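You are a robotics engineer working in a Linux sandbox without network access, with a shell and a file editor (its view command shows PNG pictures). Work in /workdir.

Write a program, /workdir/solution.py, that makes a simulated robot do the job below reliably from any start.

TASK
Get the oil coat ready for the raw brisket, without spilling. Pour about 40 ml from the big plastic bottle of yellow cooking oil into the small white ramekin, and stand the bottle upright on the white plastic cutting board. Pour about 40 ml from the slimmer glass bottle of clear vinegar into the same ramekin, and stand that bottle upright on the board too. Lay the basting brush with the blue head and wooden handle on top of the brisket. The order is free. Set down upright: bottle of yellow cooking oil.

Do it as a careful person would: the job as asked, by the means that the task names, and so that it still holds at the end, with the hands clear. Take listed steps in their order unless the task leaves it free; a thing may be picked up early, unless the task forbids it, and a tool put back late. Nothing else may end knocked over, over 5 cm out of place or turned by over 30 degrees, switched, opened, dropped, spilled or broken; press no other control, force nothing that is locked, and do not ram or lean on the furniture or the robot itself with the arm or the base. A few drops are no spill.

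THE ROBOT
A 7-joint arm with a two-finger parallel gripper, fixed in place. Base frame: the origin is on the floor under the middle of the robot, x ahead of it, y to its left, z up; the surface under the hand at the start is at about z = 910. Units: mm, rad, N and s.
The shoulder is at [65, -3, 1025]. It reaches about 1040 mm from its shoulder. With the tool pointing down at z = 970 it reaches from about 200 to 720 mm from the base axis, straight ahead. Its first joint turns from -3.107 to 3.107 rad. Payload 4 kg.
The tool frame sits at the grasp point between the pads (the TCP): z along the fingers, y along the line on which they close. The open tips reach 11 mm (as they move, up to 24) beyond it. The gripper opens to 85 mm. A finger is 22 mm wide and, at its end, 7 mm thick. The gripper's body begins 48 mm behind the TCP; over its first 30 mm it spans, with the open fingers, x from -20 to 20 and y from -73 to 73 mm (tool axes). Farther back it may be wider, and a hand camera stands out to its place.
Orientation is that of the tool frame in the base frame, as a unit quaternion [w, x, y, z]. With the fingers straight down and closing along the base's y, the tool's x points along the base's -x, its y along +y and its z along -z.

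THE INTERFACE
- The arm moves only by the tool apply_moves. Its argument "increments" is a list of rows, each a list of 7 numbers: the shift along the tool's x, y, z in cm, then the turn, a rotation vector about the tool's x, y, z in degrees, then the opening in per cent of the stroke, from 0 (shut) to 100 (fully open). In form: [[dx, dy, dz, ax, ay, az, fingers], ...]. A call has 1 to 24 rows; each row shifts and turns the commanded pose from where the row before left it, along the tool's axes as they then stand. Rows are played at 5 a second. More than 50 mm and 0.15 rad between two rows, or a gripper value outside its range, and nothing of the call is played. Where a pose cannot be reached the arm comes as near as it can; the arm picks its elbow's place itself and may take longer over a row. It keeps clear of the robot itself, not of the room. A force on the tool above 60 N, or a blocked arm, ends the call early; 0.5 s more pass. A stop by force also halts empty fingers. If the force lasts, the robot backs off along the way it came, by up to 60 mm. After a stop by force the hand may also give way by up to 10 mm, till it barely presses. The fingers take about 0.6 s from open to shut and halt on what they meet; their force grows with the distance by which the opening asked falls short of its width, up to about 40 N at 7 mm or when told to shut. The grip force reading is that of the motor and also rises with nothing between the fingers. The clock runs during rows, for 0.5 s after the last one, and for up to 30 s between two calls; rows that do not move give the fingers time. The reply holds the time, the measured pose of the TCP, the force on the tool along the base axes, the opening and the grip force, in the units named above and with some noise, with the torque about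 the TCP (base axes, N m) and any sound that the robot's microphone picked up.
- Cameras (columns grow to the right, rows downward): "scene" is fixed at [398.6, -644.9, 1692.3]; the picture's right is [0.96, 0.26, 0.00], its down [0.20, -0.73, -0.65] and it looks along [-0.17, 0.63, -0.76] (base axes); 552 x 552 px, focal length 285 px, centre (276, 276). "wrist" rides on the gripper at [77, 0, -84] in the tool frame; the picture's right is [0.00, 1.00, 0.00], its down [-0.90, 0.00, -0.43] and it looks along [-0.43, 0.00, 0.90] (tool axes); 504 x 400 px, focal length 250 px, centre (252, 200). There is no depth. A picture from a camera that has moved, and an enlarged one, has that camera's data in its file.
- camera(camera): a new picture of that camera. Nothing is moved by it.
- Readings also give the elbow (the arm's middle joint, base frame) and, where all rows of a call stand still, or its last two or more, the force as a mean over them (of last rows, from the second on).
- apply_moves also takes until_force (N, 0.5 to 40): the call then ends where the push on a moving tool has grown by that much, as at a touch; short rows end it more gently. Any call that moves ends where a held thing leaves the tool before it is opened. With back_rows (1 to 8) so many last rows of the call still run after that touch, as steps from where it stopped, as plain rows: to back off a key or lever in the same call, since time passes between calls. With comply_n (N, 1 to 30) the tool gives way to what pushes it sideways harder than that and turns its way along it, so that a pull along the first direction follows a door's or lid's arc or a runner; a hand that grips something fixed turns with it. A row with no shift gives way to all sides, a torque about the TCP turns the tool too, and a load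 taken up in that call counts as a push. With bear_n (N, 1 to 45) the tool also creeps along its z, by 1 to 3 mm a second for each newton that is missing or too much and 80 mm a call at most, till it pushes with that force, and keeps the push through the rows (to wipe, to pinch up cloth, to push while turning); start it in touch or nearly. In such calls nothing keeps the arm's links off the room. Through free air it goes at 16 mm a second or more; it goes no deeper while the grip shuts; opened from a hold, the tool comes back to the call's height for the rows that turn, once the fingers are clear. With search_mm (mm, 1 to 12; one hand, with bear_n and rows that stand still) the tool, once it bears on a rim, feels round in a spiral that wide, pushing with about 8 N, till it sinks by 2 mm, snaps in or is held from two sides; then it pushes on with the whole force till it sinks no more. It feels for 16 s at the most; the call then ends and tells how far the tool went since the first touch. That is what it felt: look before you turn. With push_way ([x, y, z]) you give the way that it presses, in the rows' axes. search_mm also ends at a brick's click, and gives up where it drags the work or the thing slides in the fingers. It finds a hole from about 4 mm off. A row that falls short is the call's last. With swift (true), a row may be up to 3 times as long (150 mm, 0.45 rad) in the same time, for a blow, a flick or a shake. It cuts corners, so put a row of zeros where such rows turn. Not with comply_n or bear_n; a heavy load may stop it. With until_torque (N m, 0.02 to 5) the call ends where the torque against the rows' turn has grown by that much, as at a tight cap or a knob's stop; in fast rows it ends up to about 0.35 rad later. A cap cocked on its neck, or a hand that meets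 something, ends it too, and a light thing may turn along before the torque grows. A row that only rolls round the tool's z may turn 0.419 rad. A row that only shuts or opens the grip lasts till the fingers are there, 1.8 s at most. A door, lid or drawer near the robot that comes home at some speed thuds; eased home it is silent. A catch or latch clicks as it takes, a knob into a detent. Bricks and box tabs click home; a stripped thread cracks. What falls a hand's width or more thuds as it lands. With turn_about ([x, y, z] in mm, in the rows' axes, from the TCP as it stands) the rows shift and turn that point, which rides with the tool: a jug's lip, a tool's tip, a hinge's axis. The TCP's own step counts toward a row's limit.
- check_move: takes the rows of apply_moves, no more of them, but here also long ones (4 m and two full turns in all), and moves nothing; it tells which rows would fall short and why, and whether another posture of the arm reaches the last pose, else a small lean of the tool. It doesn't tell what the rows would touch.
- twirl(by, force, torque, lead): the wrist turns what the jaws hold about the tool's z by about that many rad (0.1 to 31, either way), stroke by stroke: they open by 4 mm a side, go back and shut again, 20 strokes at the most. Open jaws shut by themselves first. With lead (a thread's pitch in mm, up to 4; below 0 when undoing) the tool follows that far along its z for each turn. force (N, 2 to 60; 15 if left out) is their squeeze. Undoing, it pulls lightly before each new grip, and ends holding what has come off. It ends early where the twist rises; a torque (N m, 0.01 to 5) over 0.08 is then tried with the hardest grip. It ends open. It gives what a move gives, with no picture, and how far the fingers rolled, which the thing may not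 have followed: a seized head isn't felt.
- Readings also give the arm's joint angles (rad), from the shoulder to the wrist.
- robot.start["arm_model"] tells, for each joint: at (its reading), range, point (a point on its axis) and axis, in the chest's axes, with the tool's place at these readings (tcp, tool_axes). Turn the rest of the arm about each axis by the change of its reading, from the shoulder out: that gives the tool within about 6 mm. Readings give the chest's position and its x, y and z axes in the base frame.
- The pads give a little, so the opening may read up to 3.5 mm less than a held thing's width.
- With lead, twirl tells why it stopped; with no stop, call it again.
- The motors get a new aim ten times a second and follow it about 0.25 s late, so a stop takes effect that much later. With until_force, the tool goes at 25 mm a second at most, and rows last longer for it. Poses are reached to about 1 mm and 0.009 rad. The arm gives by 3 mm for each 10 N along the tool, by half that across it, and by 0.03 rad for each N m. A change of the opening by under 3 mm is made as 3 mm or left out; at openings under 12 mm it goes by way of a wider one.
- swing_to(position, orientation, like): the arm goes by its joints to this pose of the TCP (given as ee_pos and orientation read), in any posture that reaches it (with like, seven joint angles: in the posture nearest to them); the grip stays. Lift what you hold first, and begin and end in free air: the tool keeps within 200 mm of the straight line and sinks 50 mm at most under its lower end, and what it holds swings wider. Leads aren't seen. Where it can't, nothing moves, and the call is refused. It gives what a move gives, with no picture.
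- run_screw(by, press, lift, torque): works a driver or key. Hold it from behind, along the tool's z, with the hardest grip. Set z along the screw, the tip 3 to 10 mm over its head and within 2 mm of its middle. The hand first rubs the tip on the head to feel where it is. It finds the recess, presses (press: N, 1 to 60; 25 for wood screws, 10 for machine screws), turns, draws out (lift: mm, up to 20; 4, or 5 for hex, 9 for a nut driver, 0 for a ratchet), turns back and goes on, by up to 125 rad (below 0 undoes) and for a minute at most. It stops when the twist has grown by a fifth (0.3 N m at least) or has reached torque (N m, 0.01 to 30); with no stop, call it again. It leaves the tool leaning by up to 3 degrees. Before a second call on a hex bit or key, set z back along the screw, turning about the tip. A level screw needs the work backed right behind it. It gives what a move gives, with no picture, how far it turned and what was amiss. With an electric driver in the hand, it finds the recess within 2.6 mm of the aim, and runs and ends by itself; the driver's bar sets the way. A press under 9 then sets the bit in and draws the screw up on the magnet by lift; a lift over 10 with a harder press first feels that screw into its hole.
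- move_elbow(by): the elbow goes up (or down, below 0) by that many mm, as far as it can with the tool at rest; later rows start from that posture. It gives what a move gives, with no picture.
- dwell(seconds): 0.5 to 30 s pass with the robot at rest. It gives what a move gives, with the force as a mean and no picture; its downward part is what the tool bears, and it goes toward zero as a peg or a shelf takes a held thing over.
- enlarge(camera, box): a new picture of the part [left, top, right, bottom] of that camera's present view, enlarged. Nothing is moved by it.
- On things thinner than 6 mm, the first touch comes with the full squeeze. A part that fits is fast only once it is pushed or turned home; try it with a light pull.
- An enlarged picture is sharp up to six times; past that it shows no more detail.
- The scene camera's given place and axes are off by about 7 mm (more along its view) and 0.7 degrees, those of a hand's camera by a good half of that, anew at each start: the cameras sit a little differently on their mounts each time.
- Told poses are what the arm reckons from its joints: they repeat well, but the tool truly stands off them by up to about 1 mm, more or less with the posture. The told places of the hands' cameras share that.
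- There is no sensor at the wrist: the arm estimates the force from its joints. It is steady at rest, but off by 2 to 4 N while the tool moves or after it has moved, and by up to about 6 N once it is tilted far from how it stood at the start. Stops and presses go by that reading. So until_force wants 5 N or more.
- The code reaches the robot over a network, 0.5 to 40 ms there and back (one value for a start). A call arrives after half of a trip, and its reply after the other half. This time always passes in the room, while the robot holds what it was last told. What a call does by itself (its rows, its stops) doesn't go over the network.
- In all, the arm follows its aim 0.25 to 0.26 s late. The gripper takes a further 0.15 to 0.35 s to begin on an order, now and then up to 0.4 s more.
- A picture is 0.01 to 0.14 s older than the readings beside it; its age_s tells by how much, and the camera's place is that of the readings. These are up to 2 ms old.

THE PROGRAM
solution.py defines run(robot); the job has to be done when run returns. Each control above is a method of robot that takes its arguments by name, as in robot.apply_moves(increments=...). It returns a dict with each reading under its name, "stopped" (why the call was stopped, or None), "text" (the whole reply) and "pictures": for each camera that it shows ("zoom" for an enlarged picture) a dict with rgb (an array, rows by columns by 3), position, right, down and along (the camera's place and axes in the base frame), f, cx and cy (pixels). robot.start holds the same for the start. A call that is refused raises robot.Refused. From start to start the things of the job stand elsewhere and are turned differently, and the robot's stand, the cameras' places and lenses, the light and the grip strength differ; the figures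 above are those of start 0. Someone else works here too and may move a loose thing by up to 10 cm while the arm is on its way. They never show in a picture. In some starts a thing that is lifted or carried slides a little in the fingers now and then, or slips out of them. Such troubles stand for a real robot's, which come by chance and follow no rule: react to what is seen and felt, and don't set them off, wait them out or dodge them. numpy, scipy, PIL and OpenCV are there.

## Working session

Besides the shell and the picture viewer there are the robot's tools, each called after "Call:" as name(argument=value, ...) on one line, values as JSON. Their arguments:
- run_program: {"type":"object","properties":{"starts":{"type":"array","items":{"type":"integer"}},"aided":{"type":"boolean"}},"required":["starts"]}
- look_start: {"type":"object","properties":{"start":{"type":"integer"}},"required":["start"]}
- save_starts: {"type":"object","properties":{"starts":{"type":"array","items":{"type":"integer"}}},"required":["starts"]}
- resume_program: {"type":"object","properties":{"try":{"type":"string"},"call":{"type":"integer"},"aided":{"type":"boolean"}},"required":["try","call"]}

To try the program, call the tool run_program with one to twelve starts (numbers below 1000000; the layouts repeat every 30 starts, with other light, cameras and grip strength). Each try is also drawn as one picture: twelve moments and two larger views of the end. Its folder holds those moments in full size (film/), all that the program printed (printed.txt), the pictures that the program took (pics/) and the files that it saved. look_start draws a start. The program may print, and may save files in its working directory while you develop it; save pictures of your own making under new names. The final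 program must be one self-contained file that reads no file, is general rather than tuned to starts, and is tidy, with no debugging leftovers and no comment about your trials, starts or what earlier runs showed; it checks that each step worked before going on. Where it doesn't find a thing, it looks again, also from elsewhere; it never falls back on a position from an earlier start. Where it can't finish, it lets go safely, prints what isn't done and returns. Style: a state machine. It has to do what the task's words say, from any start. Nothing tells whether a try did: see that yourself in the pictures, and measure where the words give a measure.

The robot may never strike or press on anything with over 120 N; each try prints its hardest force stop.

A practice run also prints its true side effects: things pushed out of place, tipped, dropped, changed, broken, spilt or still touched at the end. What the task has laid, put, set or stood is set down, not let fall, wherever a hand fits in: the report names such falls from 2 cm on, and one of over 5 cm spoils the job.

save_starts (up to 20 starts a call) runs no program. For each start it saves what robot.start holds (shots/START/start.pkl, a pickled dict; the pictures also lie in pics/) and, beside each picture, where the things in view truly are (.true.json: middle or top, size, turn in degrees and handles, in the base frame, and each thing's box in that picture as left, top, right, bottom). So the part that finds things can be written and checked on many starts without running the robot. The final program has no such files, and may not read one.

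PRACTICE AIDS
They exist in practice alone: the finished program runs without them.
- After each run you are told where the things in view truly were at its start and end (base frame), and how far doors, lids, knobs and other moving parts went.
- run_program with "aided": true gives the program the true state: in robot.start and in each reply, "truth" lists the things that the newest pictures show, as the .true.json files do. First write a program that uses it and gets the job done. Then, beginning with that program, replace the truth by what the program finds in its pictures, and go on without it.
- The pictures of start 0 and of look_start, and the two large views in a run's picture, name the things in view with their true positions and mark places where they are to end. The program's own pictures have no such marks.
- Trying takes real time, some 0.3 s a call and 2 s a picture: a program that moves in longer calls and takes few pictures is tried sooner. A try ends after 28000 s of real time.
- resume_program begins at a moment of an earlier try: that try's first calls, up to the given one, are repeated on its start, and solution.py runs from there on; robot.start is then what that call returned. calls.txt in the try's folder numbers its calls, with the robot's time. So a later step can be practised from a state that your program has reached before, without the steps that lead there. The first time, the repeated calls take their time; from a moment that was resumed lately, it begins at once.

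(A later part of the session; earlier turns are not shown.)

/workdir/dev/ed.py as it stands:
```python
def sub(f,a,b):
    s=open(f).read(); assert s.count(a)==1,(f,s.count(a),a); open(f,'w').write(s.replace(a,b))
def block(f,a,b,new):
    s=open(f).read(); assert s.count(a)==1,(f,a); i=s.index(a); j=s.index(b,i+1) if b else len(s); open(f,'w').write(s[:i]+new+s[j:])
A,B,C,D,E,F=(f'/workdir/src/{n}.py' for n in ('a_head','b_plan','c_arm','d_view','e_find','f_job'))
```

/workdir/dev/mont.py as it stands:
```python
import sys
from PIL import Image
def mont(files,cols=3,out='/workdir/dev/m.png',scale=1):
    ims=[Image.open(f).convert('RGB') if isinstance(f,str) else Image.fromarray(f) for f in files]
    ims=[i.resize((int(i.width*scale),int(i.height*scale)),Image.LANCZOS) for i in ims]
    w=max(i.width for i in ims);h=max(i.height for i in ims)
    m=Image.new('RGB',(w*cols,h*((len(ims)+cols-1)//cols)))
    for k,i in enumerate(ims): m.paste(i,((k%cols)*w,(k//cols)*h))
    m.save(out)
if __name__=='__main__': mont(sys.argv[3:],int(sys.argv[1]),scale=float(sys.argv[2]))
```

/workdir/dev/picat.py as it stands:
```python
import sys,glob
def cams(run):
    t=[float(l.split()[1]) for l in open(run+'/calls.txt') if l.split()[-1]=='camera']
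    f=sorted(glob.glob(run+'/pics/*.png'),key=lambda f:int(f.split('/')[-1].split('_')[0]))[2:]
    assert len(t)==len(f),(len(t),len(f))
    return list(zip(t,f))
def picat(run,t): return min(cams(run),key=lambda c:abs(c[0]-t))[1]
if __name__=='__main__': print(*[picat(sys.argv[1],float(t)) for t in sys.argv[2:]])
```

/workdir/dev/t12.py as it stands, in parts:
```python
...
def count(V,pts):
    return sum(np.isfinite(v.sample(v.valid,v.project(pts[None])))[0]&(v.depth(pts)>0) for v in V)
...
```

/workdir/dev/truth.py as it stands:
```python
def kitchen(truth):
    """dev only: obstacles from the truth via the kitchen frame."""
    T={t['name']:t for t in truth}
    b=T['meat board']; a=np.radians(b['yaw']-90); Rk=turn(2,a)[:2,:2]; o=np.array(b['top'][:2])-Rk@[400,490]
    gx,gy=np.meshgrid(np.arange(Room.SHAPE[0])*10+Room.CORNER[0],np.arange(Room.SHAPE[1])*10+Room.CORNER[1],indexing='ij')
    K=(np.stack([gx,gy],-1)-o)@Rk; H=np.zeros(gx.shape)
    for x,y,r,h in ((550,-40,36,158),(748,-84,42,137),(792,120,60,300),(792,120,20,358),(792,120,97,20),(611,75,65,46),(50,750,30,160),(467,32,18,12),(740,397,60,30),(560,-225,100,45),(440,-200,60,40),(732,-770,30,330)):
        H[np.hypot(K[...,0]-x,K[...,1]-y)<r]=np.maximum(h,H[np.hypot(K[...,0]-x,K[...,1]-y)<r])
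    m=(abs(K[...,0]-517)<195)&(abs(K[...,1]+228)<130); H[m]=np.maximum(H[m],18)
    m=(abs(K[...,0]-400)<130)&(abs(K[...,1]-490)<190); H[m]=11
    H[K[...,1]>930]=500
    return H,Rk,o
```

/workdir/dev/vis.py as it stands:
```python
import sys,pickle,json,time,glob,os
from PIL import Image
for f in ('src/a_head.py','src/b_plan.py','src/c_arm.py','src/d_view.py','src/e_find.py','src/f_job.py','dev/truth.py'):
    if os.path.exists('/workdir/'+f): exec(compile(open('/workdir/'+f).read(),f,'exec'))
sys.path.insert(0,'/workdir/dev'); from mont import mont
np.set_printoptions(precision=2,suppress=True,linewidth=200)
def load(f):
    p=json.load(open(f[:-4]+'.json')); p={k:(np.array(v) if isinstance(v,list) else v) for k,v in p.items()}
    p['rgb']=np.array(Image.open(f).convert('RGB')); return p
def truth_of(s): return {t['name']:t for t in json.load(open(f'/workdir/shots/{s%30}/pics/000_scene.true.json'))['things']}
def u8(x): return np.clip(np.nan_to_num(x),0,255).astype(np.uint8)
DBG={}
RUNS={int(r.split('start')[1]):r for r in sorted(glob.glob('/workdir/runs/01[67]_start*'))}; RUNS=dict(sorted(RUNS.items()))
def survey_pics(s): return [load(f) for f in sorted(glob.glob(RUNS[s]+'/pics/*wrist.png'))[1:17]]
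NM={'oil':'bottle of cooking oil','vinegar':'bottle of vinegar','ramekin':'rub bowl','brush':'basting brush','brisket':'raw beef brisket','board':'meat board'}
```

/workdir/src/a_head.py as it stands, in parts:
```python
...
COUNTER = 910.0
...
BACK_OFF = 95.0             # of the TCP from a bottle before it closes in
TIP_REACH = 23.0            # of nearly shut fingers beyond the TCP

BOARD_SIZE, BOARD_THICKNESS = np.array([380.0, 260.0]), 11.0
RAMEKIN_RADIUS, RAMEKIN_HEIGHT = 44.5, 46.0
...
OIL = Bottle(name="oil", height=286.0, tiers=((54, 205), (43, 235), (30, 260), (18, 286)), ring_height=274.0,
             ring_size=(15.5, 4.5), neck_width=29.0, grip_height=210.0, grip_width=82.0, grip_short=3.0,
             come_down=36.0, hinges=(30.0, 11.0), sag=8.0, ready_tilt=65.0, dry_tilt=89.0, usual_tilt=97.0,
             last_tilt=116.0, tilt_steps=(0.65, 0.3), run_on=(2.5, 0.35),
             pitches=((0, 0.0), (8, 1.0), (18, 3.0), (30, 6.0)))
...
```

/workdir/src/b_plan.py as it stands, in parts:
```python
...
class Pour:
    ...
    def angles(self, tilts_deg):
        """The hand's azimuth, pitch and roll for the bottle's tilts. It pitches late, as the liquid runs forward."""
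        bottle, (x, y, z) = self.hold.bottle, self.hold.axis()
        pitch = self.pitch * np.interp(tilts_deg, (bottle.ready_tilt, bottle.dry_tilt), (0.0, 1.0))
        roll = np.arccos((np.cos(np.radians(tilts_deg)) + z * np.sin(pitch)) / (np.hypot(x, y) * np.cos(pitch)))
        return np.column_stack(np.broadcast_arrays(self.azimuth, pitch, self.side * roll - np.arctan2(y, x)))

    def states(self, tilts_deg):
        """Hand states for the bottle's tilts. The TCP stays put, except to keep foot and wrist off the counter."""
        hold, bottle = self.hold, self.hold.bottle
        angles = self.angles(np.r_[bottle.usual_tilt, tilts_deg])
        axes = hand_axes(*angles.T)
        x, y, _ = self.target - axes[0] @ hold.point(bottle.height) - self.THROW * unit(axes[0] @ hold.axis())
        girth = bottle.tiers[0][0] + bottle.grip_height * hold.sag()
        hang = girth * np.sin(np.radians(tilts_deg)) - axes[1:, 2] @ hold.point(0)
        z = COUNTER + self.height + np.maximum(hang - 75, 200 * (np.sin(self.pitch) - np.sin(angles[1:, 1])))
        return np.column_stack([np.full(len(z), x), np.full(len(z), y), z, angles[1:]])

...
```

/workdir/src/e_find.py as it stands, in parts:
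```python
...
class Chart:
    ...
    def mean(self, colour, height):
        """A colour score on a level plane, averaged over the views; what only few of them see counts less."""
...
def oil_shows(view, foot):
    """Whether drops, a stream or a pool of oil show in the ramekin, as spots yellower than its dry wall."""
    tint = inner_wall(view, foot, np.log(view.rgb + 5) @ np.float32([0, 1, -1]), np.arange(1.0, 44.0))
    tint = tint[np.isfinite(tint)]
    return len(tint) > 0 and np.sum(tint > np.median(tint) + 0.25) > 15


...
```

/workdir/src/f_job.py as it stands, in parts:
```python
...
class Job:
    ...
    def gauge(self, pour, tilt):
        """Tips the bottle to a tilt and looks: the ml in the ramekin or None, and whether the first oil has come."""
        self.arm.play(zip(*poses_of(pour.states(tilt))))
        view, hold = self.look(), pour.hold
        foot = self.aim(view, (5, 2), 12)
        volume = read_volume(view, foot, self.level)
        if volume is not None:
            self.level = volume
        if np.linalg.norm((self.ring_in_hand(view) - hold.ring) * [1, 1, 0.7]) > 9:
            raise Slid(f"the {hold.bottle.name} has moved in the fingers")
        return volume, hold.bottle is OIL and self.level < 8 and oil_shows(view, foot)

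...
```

```bash
cd /workdir; sleep 30; cat dev/o1.txt | tr '\n' ';'; cat > dev/t48.py <<'P'
exec(open('/workdir/dev/vis.py').read())
HS=np.arange(1.0,44.0,0.25)
def prof(w,wt,sc=0.3):
    d=np.log(w[8:140].astype(np.float32)+5)@np.float32(wt)
    rise=np.ma.masked_invalid(np.clip((d[12:]-d[:-12])/sc,-0.33,1))
    return np.where(rise.count(1)>=10,ndimage.gaussian_filter1d(rise.mean(1).filled(0),1.5),np.nan)
V=4.3*(HS[8:140][6:-6]-7.3)
def top(p,lo=0.3):
    e=np.nan_to_num(p)
    if e.max()<lo: return '--/%.1f'%e.max()
    parts,c=ndimage.label(e>max(0.29,0.55*e.max())); t=parts==c
    return '%.0f/%.1f'%(np.average(V[t],weights=e[t]-0.25),e.max())
if __name__=='__main__':
  for f in sorted(glob.glob('/workdir/dev/walls/*.pkl')):
    if not any(a in f for a in sys.argv[1:]): continue
    D=pickle.load(open(f,'rb'))
    for n in sorted({d['n'] for d in D}):
        P=[d for d in D if d['n']==n]
        if max(d['roll'] for d in P)<91: continue
        k=int(np.argmax([d['roll'] for d in P])); d=P[k]
        fl=np.isfinite(d['wall'][25,:,0].astype(float)).sum()
        print(os.path.basename(f)[:-4],n,'roll %.0f d %.0f h %.0f floor %d'%(d['roll'],np.hypot(*d['cam'][:2]),d['cam'][2],fl))
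        print('    A',*[top(prof(d['wall'],[4,-4,0.6])) for d in P[-14:]])
        print('    B',*[top(prof(d['wall'],[0,-1,1]),0.3) for d in P[-14:]])
P
python3 dev/t48.py 032 031
```

```text
runs/032_start601 70 2;runs/032_start604 130 3;runs/032_start607 77 2;runs/032_start608 75 2;runs/032_start611 68 2;runs/032_start614 95 2;runs/032_start616 92 2;runs/032_start617 79 2;runs/032_start619 63 2;runs/032_start620 122 3;runs/032_start622 76 2;runs/032_start628 70 2;runs/028_start14 77 3;runs/028_start19 71 2;runs/028_start2 59 2;runs/028_start22 58 2;runs/028_start4 132 5;runs/028_start8 62 2;runs/026_start13 73 2;runs/026_start22 24 1;runs/026_start5 68 3;runs/026_start8 2 2;031_start309 0 roll 97 d 85 h 88 floor 51
    A --/0.2 11/0.6 17/0.8 21/0.9 23/0.9 25/0.8 29/0.8 31/0.9 34/0.9 35/0.9 38/0.9 42/1.0 42/1.0 42/1.0
    B 3/0.4 9/0.9 14/1.0 19/1.0 21/1.0 24/1.0 27/1.0 29/1.0 32/1.0 33/0.9 37/1.0 39/0.5 39/0.5 39/0.4
031_start332 0 roll 98 d 87 h 92 floor 54
    A 14/0.4 12/0.4 14/0.4 12/0.4 12/0.4 15/0.4 15/0.4 17/0.8 23/0.9 29/0.9 35/0.9 42/1.0 42/1.0 42/1.0
    B --/0.0 --/0.0 --/0.0 --/0.0 --/0.0 --/0.1 --/0.3 14/0.9 20/0.9 28/0.9 33/0.9 38/0.4 38/0.4 36/0.4
031_start335 0 roll 100 d 83 h 86 floor 51
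    A --/0.1 --/0.2 --/0.2 --/0.2 11/0.5 19/0.6 22/0.8 28/0.8 29/0.7 33/0.8 36/0.7 43/1.0 43/1.0 43/1.0
    B --/0.0 --/0.0 --/0.0 --/0.1 9/0.9 16/0.9 20/1.0 26/1.0 28/0.9 32/1.0 35/1.0 39/0.4 39/0.4 39/0.4
031_start342 0 roll 103 d 91 h 80 floor 51
    A --/0.2 --/0.2 --/0.2 --/0.2 --/0.1 --/0.1 --/0.1 --/0.2 --/0.2 18/0.6 28/0.8 37/1.0 37/1.0 37/1.0
    B --/0.0 --/0.0 --/0.0 --/0.1 --/0.0 --/0.0 --/0.1 --/0.1 10/0.6 15/0.9 25/1.0 34/0.4 34/0.4 34/0.4
031_start343 0 roll 105 d 89 h 82 floor 45
    A 11/0.4 13/0.5 18/0.6 22/0.7 24/0.7 28/0.7 28/0.7 30/0.7 34/0.8 35/0.8 38/0.8 42/1.0 42/1.0 42/1.0
    B 8/0.8 11/0.9 16/1.0 20/1.0 23/1.0 26/0.9 27/0.9 29/1.0 32/1.0 34/1.0 36/1.0 39/0.4 39/0.4 40/0.4
031_start348 0 roll 104 d 88 h 85 floor 43
    A --/0.1 --/0.1 --/0.1 --/0.2 --/0.1 --/0.1 8/0.3 17/0.7 24/0.8 28/0.8 34/0.9 40/1.0 40/1.0 39/1.0
    B --/0.0 --/0.0 --/0.0 --/0.0 --/0.1 --/0.1 8/0.9 15/1.0 22/1.0 27/0.9 33/0.9 37/0.4 37/0.4 37/0.4
031_start351 0 roll 95 d 90 h 110 floor 65
    A --/0.2 --/0.3 --/0.2 --/0.2 --/0.3 --/0.2 13/0.3 22/0.7 25/0.7 30/0.7 33/0.7 42/1.0 42/1.0 42/1.0
    B --/0.0 --/0.1 --/0.1 --/0.1 --/0.1 12/0.3 12/0.7 21/1.0 25/1.0 29/1.0 32/1.0 39/0.4 39/0.4 39/0.4
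031_start353 0 roll 102 d 95 h 86 floor 48
    A 28/0.7 33/1.0 33/1.0 32/1.0 33/0.9 31/0.7 33/0.8 33/0.7 34/0.6 35/0.6 38/0.8 45/1.0 45/1.0 44/1.0
    B 26/1.0 30/0.3 30/0.3 30/0.3 30/0.4 29/1.0 30/1.0 30/1.0 31/1.0 33/1.0 37/1.0 42/0.4 42/0.4 42/0.4
031_start354 0 roll 96 d 93 h 96 floor 60
    A 25/0.7 34/1.0 34/1.0 34/1.0 34/1.0 32/0.8 32/0.9 32/0.9 32/0.8 35/1.0 39/1.0 38/1.0 38/1.0 38/1.0
    B 23/0.9 30/0.4 30/0.4 30/0.4 29/0.4 30/1.0 30/1.0 30/1.0 30/1.0 32/0.4 33/1.0 33/0.4 34/0.4 34/0.4
031_start355 0 roll 97 d 88 h 90 floor 56
    A --/0.1 --/0.2 --/0.2 --/0.1 --/0.1 13/0.5 19/0.8 23/0.8 27/0.9 29/0.8 34/0.9 41/1.0 41/1.0 41/1.0
    B --/0.0 --/0.0 --/0.0 --/0.1 --/0.3 11/0.9 16/1.0 21/1.0 25/1.0 28/1.0 32/1.0 37/0.4 37/0.4 37/0.4
031_start356 0 roll 98 d 81 h 87 floor 56
    A 15/0.7 15/0.7 15/0.6 15/0.7 15/0.7 16/0.6 16/0.5 17/0.6 17/0.6 28/0.7 33/0.8 40/1.0 40/1.0 40/1.0
    B --/0.0 --/0.0 --/0.0 --/0.0 --/0.0 --/0.2 13/0.6 16/0.8 16/0.7 29/0.9 33/1.0 --/0.2 --/0.2 --/0.2
031_start359 0 roll 96 d 95 h 91 floor 52
    A --/0.2 --/0.1 --/0.1 --/0.1 --/0.2 --/0.2 14/0.4 22/0.7 26/0.7 31/0.9 33/0.8 41/1.0 41/1.0 41/1.0
    B --/0.0 --/0.0 --/0.0 --/0.1 --/0.1 --/0.3 11/1.0 19/0.9 25/1.0 29/1.0 31/1.0 38/0.4 38/0.4 38/0.4
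032_start601 0 roll 99 d 74 h 88 floor 58
    A 15/0.6 16/0.7 14/0.7 15/0.7 14/0.6 15/0.6 15/0.6 17/0.6 24/0.7 28/0.7 34/0.7 43/1.0 43/1.0 43/1.0
    B --/0.0 --/0.0 --/0.0 --/0.0 --/0.0 --/0.0 --/0.0 16/0.9 25/0.9 29/1.0 34/1.0 --/0.3 --/0.3 --/0.3
032_start604 0 roll 101 d 108 h 80 floor 0
    A --/0.1 --/0.1 --/0.1 --/0.1 --/0.1 --/0.1 --/0.1 --/0.1 --/0.1 --/0.1 --/0.1 --/0.1 --/0.1 --/0.0
    B --/0.1 --/0.0 --/0.0 --/0.0 --/0.0 --/0.0 --/0.0 --/0.0 --/0.0 --/0.0 --/0.1 --/0.1 --/0.1 --/0.0
032_start604 1 roll 102 d 96 h 109 floor 66
    A 13/0.5 14/0.5 14/0.5 14/0.6 15/0.6 15/0.6 21/0.7 26/0.8 29/0.9 32/0.9 37/0.9 41/1.0 41/1.0 41/1.0
    B --/0.0 --/0.1 --/0.1 10/0.5 11/0.8 13/0.8 20/0.8 24/0.9 28/0.9 32/1.0 36/1.0 --/0.3 --/0.3 40/0.3
032_start607 0 roll 108 d 89 h 75 floor 31
    A 33/1.0 33/1.0 33/1.0 33/1.0 33/1.0 33/1.0 34/1.0 34/1.0 34/1.0 36/1.0 37/1.0 36/1.0 36/1.0 36/1.0
    B 31/0.3 31/0.3 31/0.3 31/0.3 32/0.3 --/0.3 32/0.3 --/0.3 33/0.3 33/1.0 34/1.0 35/0.3 35/0.3 34/0.3
032_start608 0 roll 104 d 97 h 80 floor 34
    A 11/0.6 11/0.6 12/0.6 11/0.6 11/0.6 10/0.7 11/0.6 13/0.6 18/0.7 24/0.8 30/0.9 41/1.0 41/1.0 41/1.0
    B --/0.1 --/0.1 --/0.1 --/0.1 --/0.1 --/0.0 --/0.1 7/0.8 14/0.9 23/0.9 30/1.0 37/0.4 37/0.4 37/0.4
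032_start611 0 roll 97 d 86 h 88 floor 52
    A 10/0.5 9/0.6 12/0.7 16/0.7 19/0.7 23/0.8 24/0.8 28/0.8 28/0.8 29/0.8 35/0.8 40/1.0 40/1.0 40/1.0
    B --/0.1 5/0.5 10/0.9 13/0.9 18/0.9 23/1.0 24/0.9 28/1.0 28/0.9 30/1.0 34/1.0 37/0.4 38/0.3 38/0.3
032_start614 0 roll 104 d 87 h 80 floor 35
    A 25/0.6 23/0.6 30/1.0 24/0.7 25/0.7 25/0.8 26/0.7 26/0.6 28/0.7 32/0.7 37/0.8 43/1.0 43/1.0 43/1.0
    B 23/0.8 25/0.9 --/0.3 25/0.9 26/0.8 26/0.9 26/0.9 28/0.9 28/0.9 33/0.9 37/1.0 --/0.3 --/0.3 39/0.3
032_start616 0 roll 106 d 95 h 81 floor 33
    A 10/0.8 11/0.8 10/0.8 11/0.7 14/0.8 16/0.7 20/0.7 23/0.8 29/0.8 30/0.8 35/0.9 41/1.0 41/1.0 41/1.0
    B --/0.1 --/0.0 --/0.1 --/0.1 14/0.9 15/0.8 20/0.9 23/1.0 28/1.0 30/1.0 35/1.0 38/0.4 39/0.4 39/0.3
032_start617 0 roll 102 d 93 h 84 floor 48
    A 11/0.7 11/0.7 11/0.8 10/0.8 10/0.8 15/0.5 14/0.6 18/0.6 23/0.6 28/0.8 35/0.8 39/1.0 39/1.0 39/1.0
    B --/0.0 --/0.0 --/0.0 --/0.1 --/0.1 8/0.7 13/0.7 18/0.7 25/0.8 29/0.9 35/0.9 --/0.2 --/0.2 --/0.2
032_start619 0 roll 98 d 85 h 87 floor 64
    A --/0.2 --/0.2 --/0.2 --/0.2 9/0.4 13/0.6 19/0.7 22/0.8 28/0.8 30/0.8 34/0.8 42/1.0 42/1.0 42/1.0
    B --/0.0 --/0.0 --/0.0 --/0.0 8/0.8 12/1.0 17/0.9 20/1.0 26/1.0 27/1.0 32/0.9 38/0.4 38/0.4 38/0.4
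032_start620 0 roll 106 d 96 h 74 floor 0
    A --/0.2 --/0.2 --/0.2 --/0.1 --/0.1 --/0.1 --/0.1 --/0.1 --/0.1 --/0.1 --/0.1 --/0.1 --/0.2 --/0.0
    B --/0.1 --/0.1 --/0.1 --/0.1 --/0.1 --/0.1 --/0.1 --/0.0 --/0.0 --/0.0 --/0.1 --/0.1 --/0.1 --/0.0
032_start620 1 roll 104 d 92 h 79 floor 42
    A --/0.2 --/0.2 --/0.2 --/0.2 --/0.1 --/0.2 --/0.2 --/0.2 21/0.7 27/0.5 36/1.0 36/1.0 36/1.0 --/0.0
    B --/0.1 --/0.1 --/0.1 --/0.1 --/0.1 --/0.1 --/0.1 -9/0.5 20/1.0 26/0.9 33/0.4 34/0.3 33/0.4 --/0.0
032_start622 0 roll 107 d 86 h 78 floor 27
    A 10/0.5 10/0.5 10/0.5 12/0.4 15/0.9 18/0.9 23/1.0 24/1.0 28/1.0 29/0.9 35/0.9 40/1.0 41/1.0 40/1.0
    B --/0.1 --/0.1 --/0.2 6/0.9 9/1.0 10/0.9 13/1.0 11/1.0 27/1.0 30/1.0 33/1.0 37/0.4 37/0.4 37/0.4
032_start628 0 roll 95 d 78 h 103 floor 62
    A 11/0.5 13/0.6 15/0.7 19/0.6 22/0.6 24/0.7 27/0.7 30/0.8 32/0.8 33/0.7 36/0.8 40/1.0 40/1.0 40/1.0
    B --/0.1 13/0.7 16/0.8 19/0.8 22/1.0 25/1.0 27/0.9 30/1.0 31/1.0 34/0.9 36/1.0 --/0.2 --/0.2 --/0.2
```

```bash
cd /workdir; python3 - <<'P'
import sys; sys.path.insert(0,'dev')
from ed import *
sub(A,"""TIP_REACH = 23.0            # of nearly shut fingers beyond the TCP
""","""TIP_REACH = 23.0            # of nearly shut fingers beyond the TCP
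WRIST_CAMERA = np.array([77.0, 0.0, -84.0])     # in the tool frame
""")
sub(B,'''        """Hand states for the bottle's tilts. The TCP stays put, except to keep foot and wrist off the counter."""
''','''        """Hand states for the bottle's tilts.

        The TCP stays put, but rises to keep foot and wrist off the counter, and to let the camera see over the rim.
        """
''')
sub(B,"""        z = COUNTER + self.height + np.maximum(hang - 75, 200 * (np.sin(self.pitch) - np.sin(angles[1:, 1])))
""","""        clear = self.height + np.maximum(hang - 75, 200 * (np.sin(self.pitch) - np.sin(angles[1:, 1])))
        camera = axes[1:] @ WRIST_CAMERA
        away = np.linalg.norm([x, y] + camera[:, :2] - self.target[:2], axis=1)
        z = COUNTER + np.maximum(clear, RAMEKIN_HEIGHT + 0.75 * (away - 30) - camera[:, 2])
""")
sub(F,"""        return volume, hold.bottle is OIL and self.level < 8 and oil_shows(view, foot)""","""        return volume, hold.bottle is OIL and oil_shows(view, foot)""")
sub(F,"and whether the first oil has come.","and whether oil has begun to come.")
P
cat dev/t42.py; sed -n 1,30p dev/plantest.py; sed -n 183,196p src/b_plan.py; python3 dev/mont.py 2 1 $(python3 dev/picat.py runs/032_start601 157.4 167.7)
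```

```text
exec(open('/workdir/dev/vis.py').read())
from picat import cams
st=pickle.load(open('/workdir/shots/0/start.pkl','rb'))
class R: start=st
for run in sys.argv[1:]:
  D=pickle.load(open(run+'/looks.pkl','rb')); C=cams(run); j=Job(R); idx=[i for i,d in enumerate(D) if d['state']=='survey']
  for k in range(0,len(idx),20):
    pics=[load(C[i][1]) for i in idx[k:k+20]]
    j.balance=white_balance([hide_fingers(View(p)) for p in pics]); j.views=[hide_fingers(View(p,j.mount,j.balance)) for p in pics]; j.find_things()
    print(run,D[idx[k]]['t'],{b.name:f.round() for b,f in j.feet.items()},'brush',j.brush,'laid',j.brush_laid,j.brisket[1],'true',D[idx[k+19]]['truth'].get(NM['brush'],[0])[0],flush=True)
exec(open('dev/lay.py').read())
for s in map(int,sys.argv[1:]):
    j,Rk,o=setup(s); t0=time.process_time(); P=j.planner
    if s>=30:
        rng=np.random.default_rng(s)
        for _ in range(200):
            k=rng.integers(3); d=rng.uniform(40,100)*heading(rng.uniform(0,6.28)); nm=('oil','vinegar','ramekin')[k]; f=(j.feet[OIL],j.feet[VINEGAR],j.ramekin)[k]+d; r=(54,33,44)[k]
            if j.room.distance(np.array([f+90*UP]),[nm])[0]>min(r+10,70) and not on_board(j.board,f[:2],-r) and np.hypot(*f[:2]-kin.shoulder[:2])>220 and all(np.hypot(*(f[:2]-t[0][:2]))>r+t[0][2]+10 for n,t in j.room.things.items() if n!=nm): break
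        j.place_ramekin(f) if k==2 else j.place_bottle((OIL,VINEGAR)[k],f)
    out=[]; q=kin.inverse(*poses_of(survey_states(kin.shoulder,0)[-1:]),1)[0]
    for k in range(8):
        nxt=j.choose()
        if nxt is State.GRASP:
            hold,az=j.plan; b=hold.bottle; tp=isinstance(hold,SideHold); j.attempts[b]+=1; ap=hold.approach(j.feet[b],az); stt=raised(ap[-1],30)
            r=P.swing_route(q,P.joints(ap[0],hold)[0],hand_spheres(85)); out+=[f'| {b.name[:3] if tp else b.name[:3].upper()+str(round(np.degrees(hold.pitch)))} sw{None if r is None else len(r)-1} az{np.degrees(az):.0f} g{P.grip_clearance(hold,j.feet[b])[np.argmin(abs(P.AZIMUTHS-az))]:.0f}']
            if tp:
                pour,route=P.pour_route(stt,hold,P.pours(hold,j.ramekin)); 
                if pour is None: out+=['NOPOUR']
                else: stt=pour.entry(); j.poured[b]=40; out+=[f'P({np.degrees(pour.azimuth):.0f} p{np.degrees(pour.pitch):.0f} h{pour.height:.0f} g{P.pour_clearance([pour])[0]:.0f} z{route[:,2].max()-910:.0f})']
            j.hold=hold; foot,route=P.stand_route(stt,hold,j.spots(b)); j.hold=None
            if foot is None: out+=['NOSTAND']; break
            j.place_bottle(b,foot); out+=['S%d,%d'%tuple((foot[:2]-o)@Rk)+('' if tp else f' z{route[:,2].max()-910-b.ring_height:.0f}')]; q=P.joints(hold.approach(foot,route[-1,3])[0],hold)[0]
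            if b is OIL: j.faces=route[-1,3]
        elif nxt is State.PICK_BRUSH:
            g=P.brush_grip(*j.brush,j.board)
            if g is None: out+=['NOBRUSH']; break
            q1=P.top_joints(*g)[0]; r=P.swing_route(q,q1,hand_spheres(85)); j.brush_held=(g,*j.brush); l=P.brush_lay(*j.brush_held,*j.brisket,q1)
            r2=P.swing_route(q1,P.top_joints(*l)[0],j.brush_spheres()) if l else None
            out+=[f'| br{None if r is None else len(r)-1}/{None if r2 is None else len(r2)-1} tilt{np.degrees(np.arccos(-g[1][2,2])):.0f} q3 {P.top_joints(*g)[:,3].min():.2f} c{P.top_cost(*g):.1f}']; break
        else: out+=[nxt]; break
    def clearance(self, q, spheres, without=()):
        """The least gap round the arm and the given tool spheres in each posture; negative at a joint's end."""
        kin = self.kin
        tcp, axes, elbow = kin.forward(q)
        wrist = tcp - kin.hand * axes[:, :, 2]
        share = np.linspace(0.15, 1, 6)[None, :, None]
        links = np.concatenate([kin.shoulder + share * (elbow - kin.shoulder)[:, None],
                                elbow[:, None] + share * (wrist - elbow)[:, None]], 1)
        tool = tcp[:, None] + spheres[:, :3] @ axes.transpose(0, 2, 1)
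        points = np.concatenate([links, tool], 1)
        radii = np.concatenate([np.full(links.shape[1], 48.0), spheres[:, 3]])
        gap = np.minimum(self.distance(points, without), segment_distance(points, *self.MAST) - 32)
        gap = (np.minimum(gap, segment_distance(points, *self.HEAD) - 95) - radii).min(1)
        own = np.minimum(segment_distance(tool, kin.shoulder - 300 * UP, kin.shoulder),
```

View /workdir/runs/032_start601/film.png

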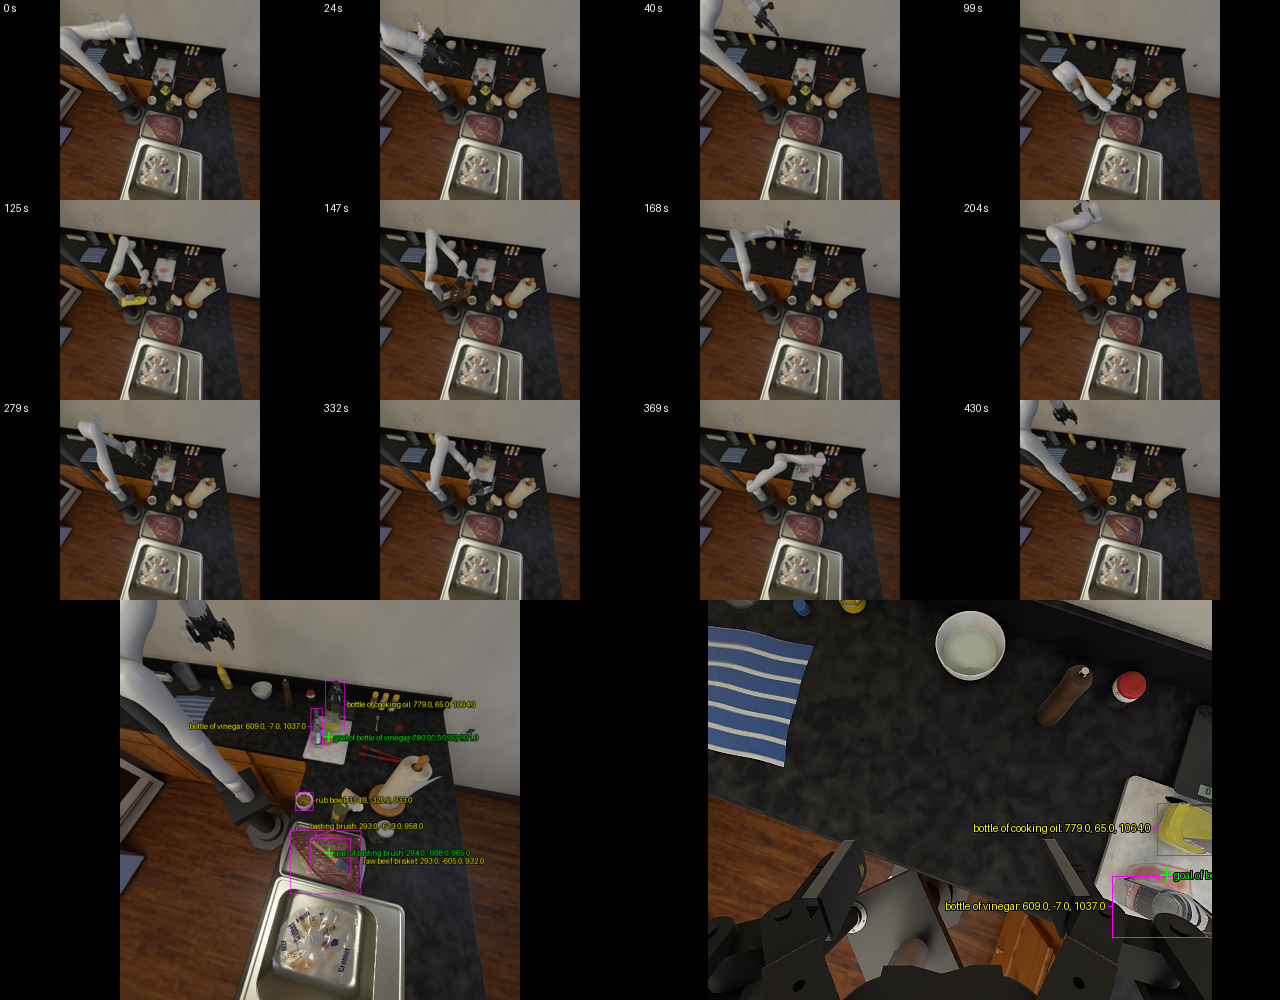

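```bash
cd /workdir; cat > solution.py <<'P'
import pickle
def run(robot):
    print({k: v for k, v in robot.start.items() if k in ("t", "ee_pos", "orientation", "joint angles", "elbow")})
P
```

```text
(no output)
```

Call:
resume_program(try="032_start601", call=123, aided=true)

```text
start 601: the program ran to its end; ended at 168 s after 0 calls; force stops 0; side effects: none; picture: runs/033_start601/film.png
truly, at the start (base frame, mm): bottle of cooking oil middle [521.0, -294.0, 1053.0], turned 15.0 degrees; rub bowl middle [334.0, -320.0, 933.0], turned 5.0 degrees; meat board top [700.0, -7.0, 921.0], turned 45.0 degrees; bottle of vinegar middle [486.0, -149.0, 1026.0], turned 57.0 degrees; basting brush middle [672.0, -248.0, 916.0], turned 45.0 degrees; raw beef brisket middle [293.0, -605.0, 932.0]; green oil cap middle [423.0, -378.0, 916.0], turned 45.0 degrees; salt dial middle [429.0, -488.0, 1066.0], turned to 0.0 degrees (shut -90.0, open 120.0); salt canister middle [431.0, -488.0, 989.0], turned 45.0 degrees
truly, at the end (base frame, mm): bottle of cooking oil middle [779.0, 65.0, 1064.0], turned -51.0 degrees; rub bowl middle [334.0, -320.0, 933.0], turned 5.0 degrees; meat board top [700.0, -7.0, 921.0], turned 45.0 degrees; bottle of vinegar middle [486.0, -149.0, 1026.0], turned 57.0 degrees; basting brush middle [672.0, -248.0, 916.0], turned 45.0 degrees; raw beef brisket middle [293.0, -605.0, 932.0]; plastic board middle [700.0, -7.0, 915.0], turned 45.0 degrees; head of the pepper mill middle [636.0, 424.0, 1053.0], turned to -0.0 degrees (shut 0.0, open 3600.0); kitchen scale tare button middle [919.0, 63.0, 929.0], slid to -0.0 (shut 0.0, open 2.0); kitchen scale middle [940.0, 162.0, 919.0], turned -45.0 degrees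; dial middle [806.0, 396.0, 958.0], turned to 0.0 degrees (shut 0.0, open 355.0); empty pepper mill middle [636.0, 424.0, 969.0], turned 45.0 degrees; kitchen timer middle [806.0, 396.0, 927.0], turned -25.0 degrees
truly, parts that move: salt dial turns from -90 (shut) to 120 (open) degrees: 0 at the start, 0 to 0 on the way, 0 at the end; utensil drawer slides from 0 (shut) to 385 (open) mm: 0 at the start, 0 to 0 on the way, 0 at the end; dial turns from 0 (shut) to 355 (open) degrees: 0 at the start, 0 to 0 on the way, 0 at the end; head of the pepper mill turns from 0 (shut) to 3600 (open) degrees: -0 at the start, -0 to -0 on the way, -0 at the end; kitchen scale tare button slides from 0 (shut) to 2 (open) mm: -0 at the start, -0 to -0 on the way, -0 at the end
{'t': 167.7, 'ee_pos': [707.5, 129.3, 1246.8], 'orientation': [0.268, 0.655, -0.271, 0.653], 'joint angles': [-2.009, -0.846, -2.098, 1.25, -2.183, -0.942, 1.388], 'elbow': [181.9, 295.0, 1298.9]}
```

```bash
cd /workdir; cp dev/solution_032.py solution.py; sed -n 196,202p src/b_plan.py
```

```text
        own = np.minimum(segment_distance(tool, kin.shoulder - 300 * UP, kin.shoulder),
                         segment_distance(tool, kin.shoulder, elbow[:, None]))
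        gap = np.minimum(gap, (own - 52 - spheres[:, 3]).min(1))
        return np.minimum(gap, 400 * (kin.slack(q) - 0.05))


# ---------------------------------------------------------------- planning
```

```bash
cd /workdir && ls && ls dev | head -100 && ls src && wc -l src/* solution.py && cmp solution.py dev/solution_032.py && echo same
```

```text
__pycache__
dev
pics
runs
shots
solution.py
src
start0
H1.npy
H10.npy
H15.npy
H16.npy
H2.npy
H20.npy
H21.npy
H23.npy
H28.npy
H4.npy
H7.npy
ba.py
base.py
before_wrap.py
build.sh
cover.py
cover2.py
cover3.py
cover4.py
crop.py
dump.py
dump2.py
e1.py
e2.py
e3.py
e4.py
e5.py
e6.py
e7.py
e8.py
e9.py
ed.py
exp_hold.py
exp_slide.py
exp_survey.py
kin.py
last.sh
lay.py
lg.sh
list.py
log.py
m.png
m1.png
mkwalls.py
mont.py
mounts.pkl
o1.txt
over.py
picat.py
plantest.py
pourmap.py
rect.py
ringset.pkl
sift_mount.py
solution_032.py
surveys.pkl
surveys.py
t.py
t10.py
t11.py
t12.py
t13.py
t14.py
t15.py
t16.py
t2.py
t20.py
t21.py
t22.py
t23.py
t24.py
t25.py
t26.py
t27.py
t28.py
t29.py
t3.py
t30.py
t31.py
t32.py
t33.py
t34.py
t35.py
t36.py
t37.py
t4.py
t40.py
t41.py
t42.py
t43.py
t44.py
t45.py
t46.py
t47.py
t48.py
t5.py
t6.py
t7.py
t8.py
t9.py
a_head.py
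b_plan.py
c_arm.py
d_view.py
e_find.py
f_job.py
   131 src/a_head.py
   480 src/b_plan.py
   111 src/c_arm.py
   107 src/d_view.py
   421 src/e_find.py
   588 src/f_job.py
  1841 solution.py
  3679 total
same
```

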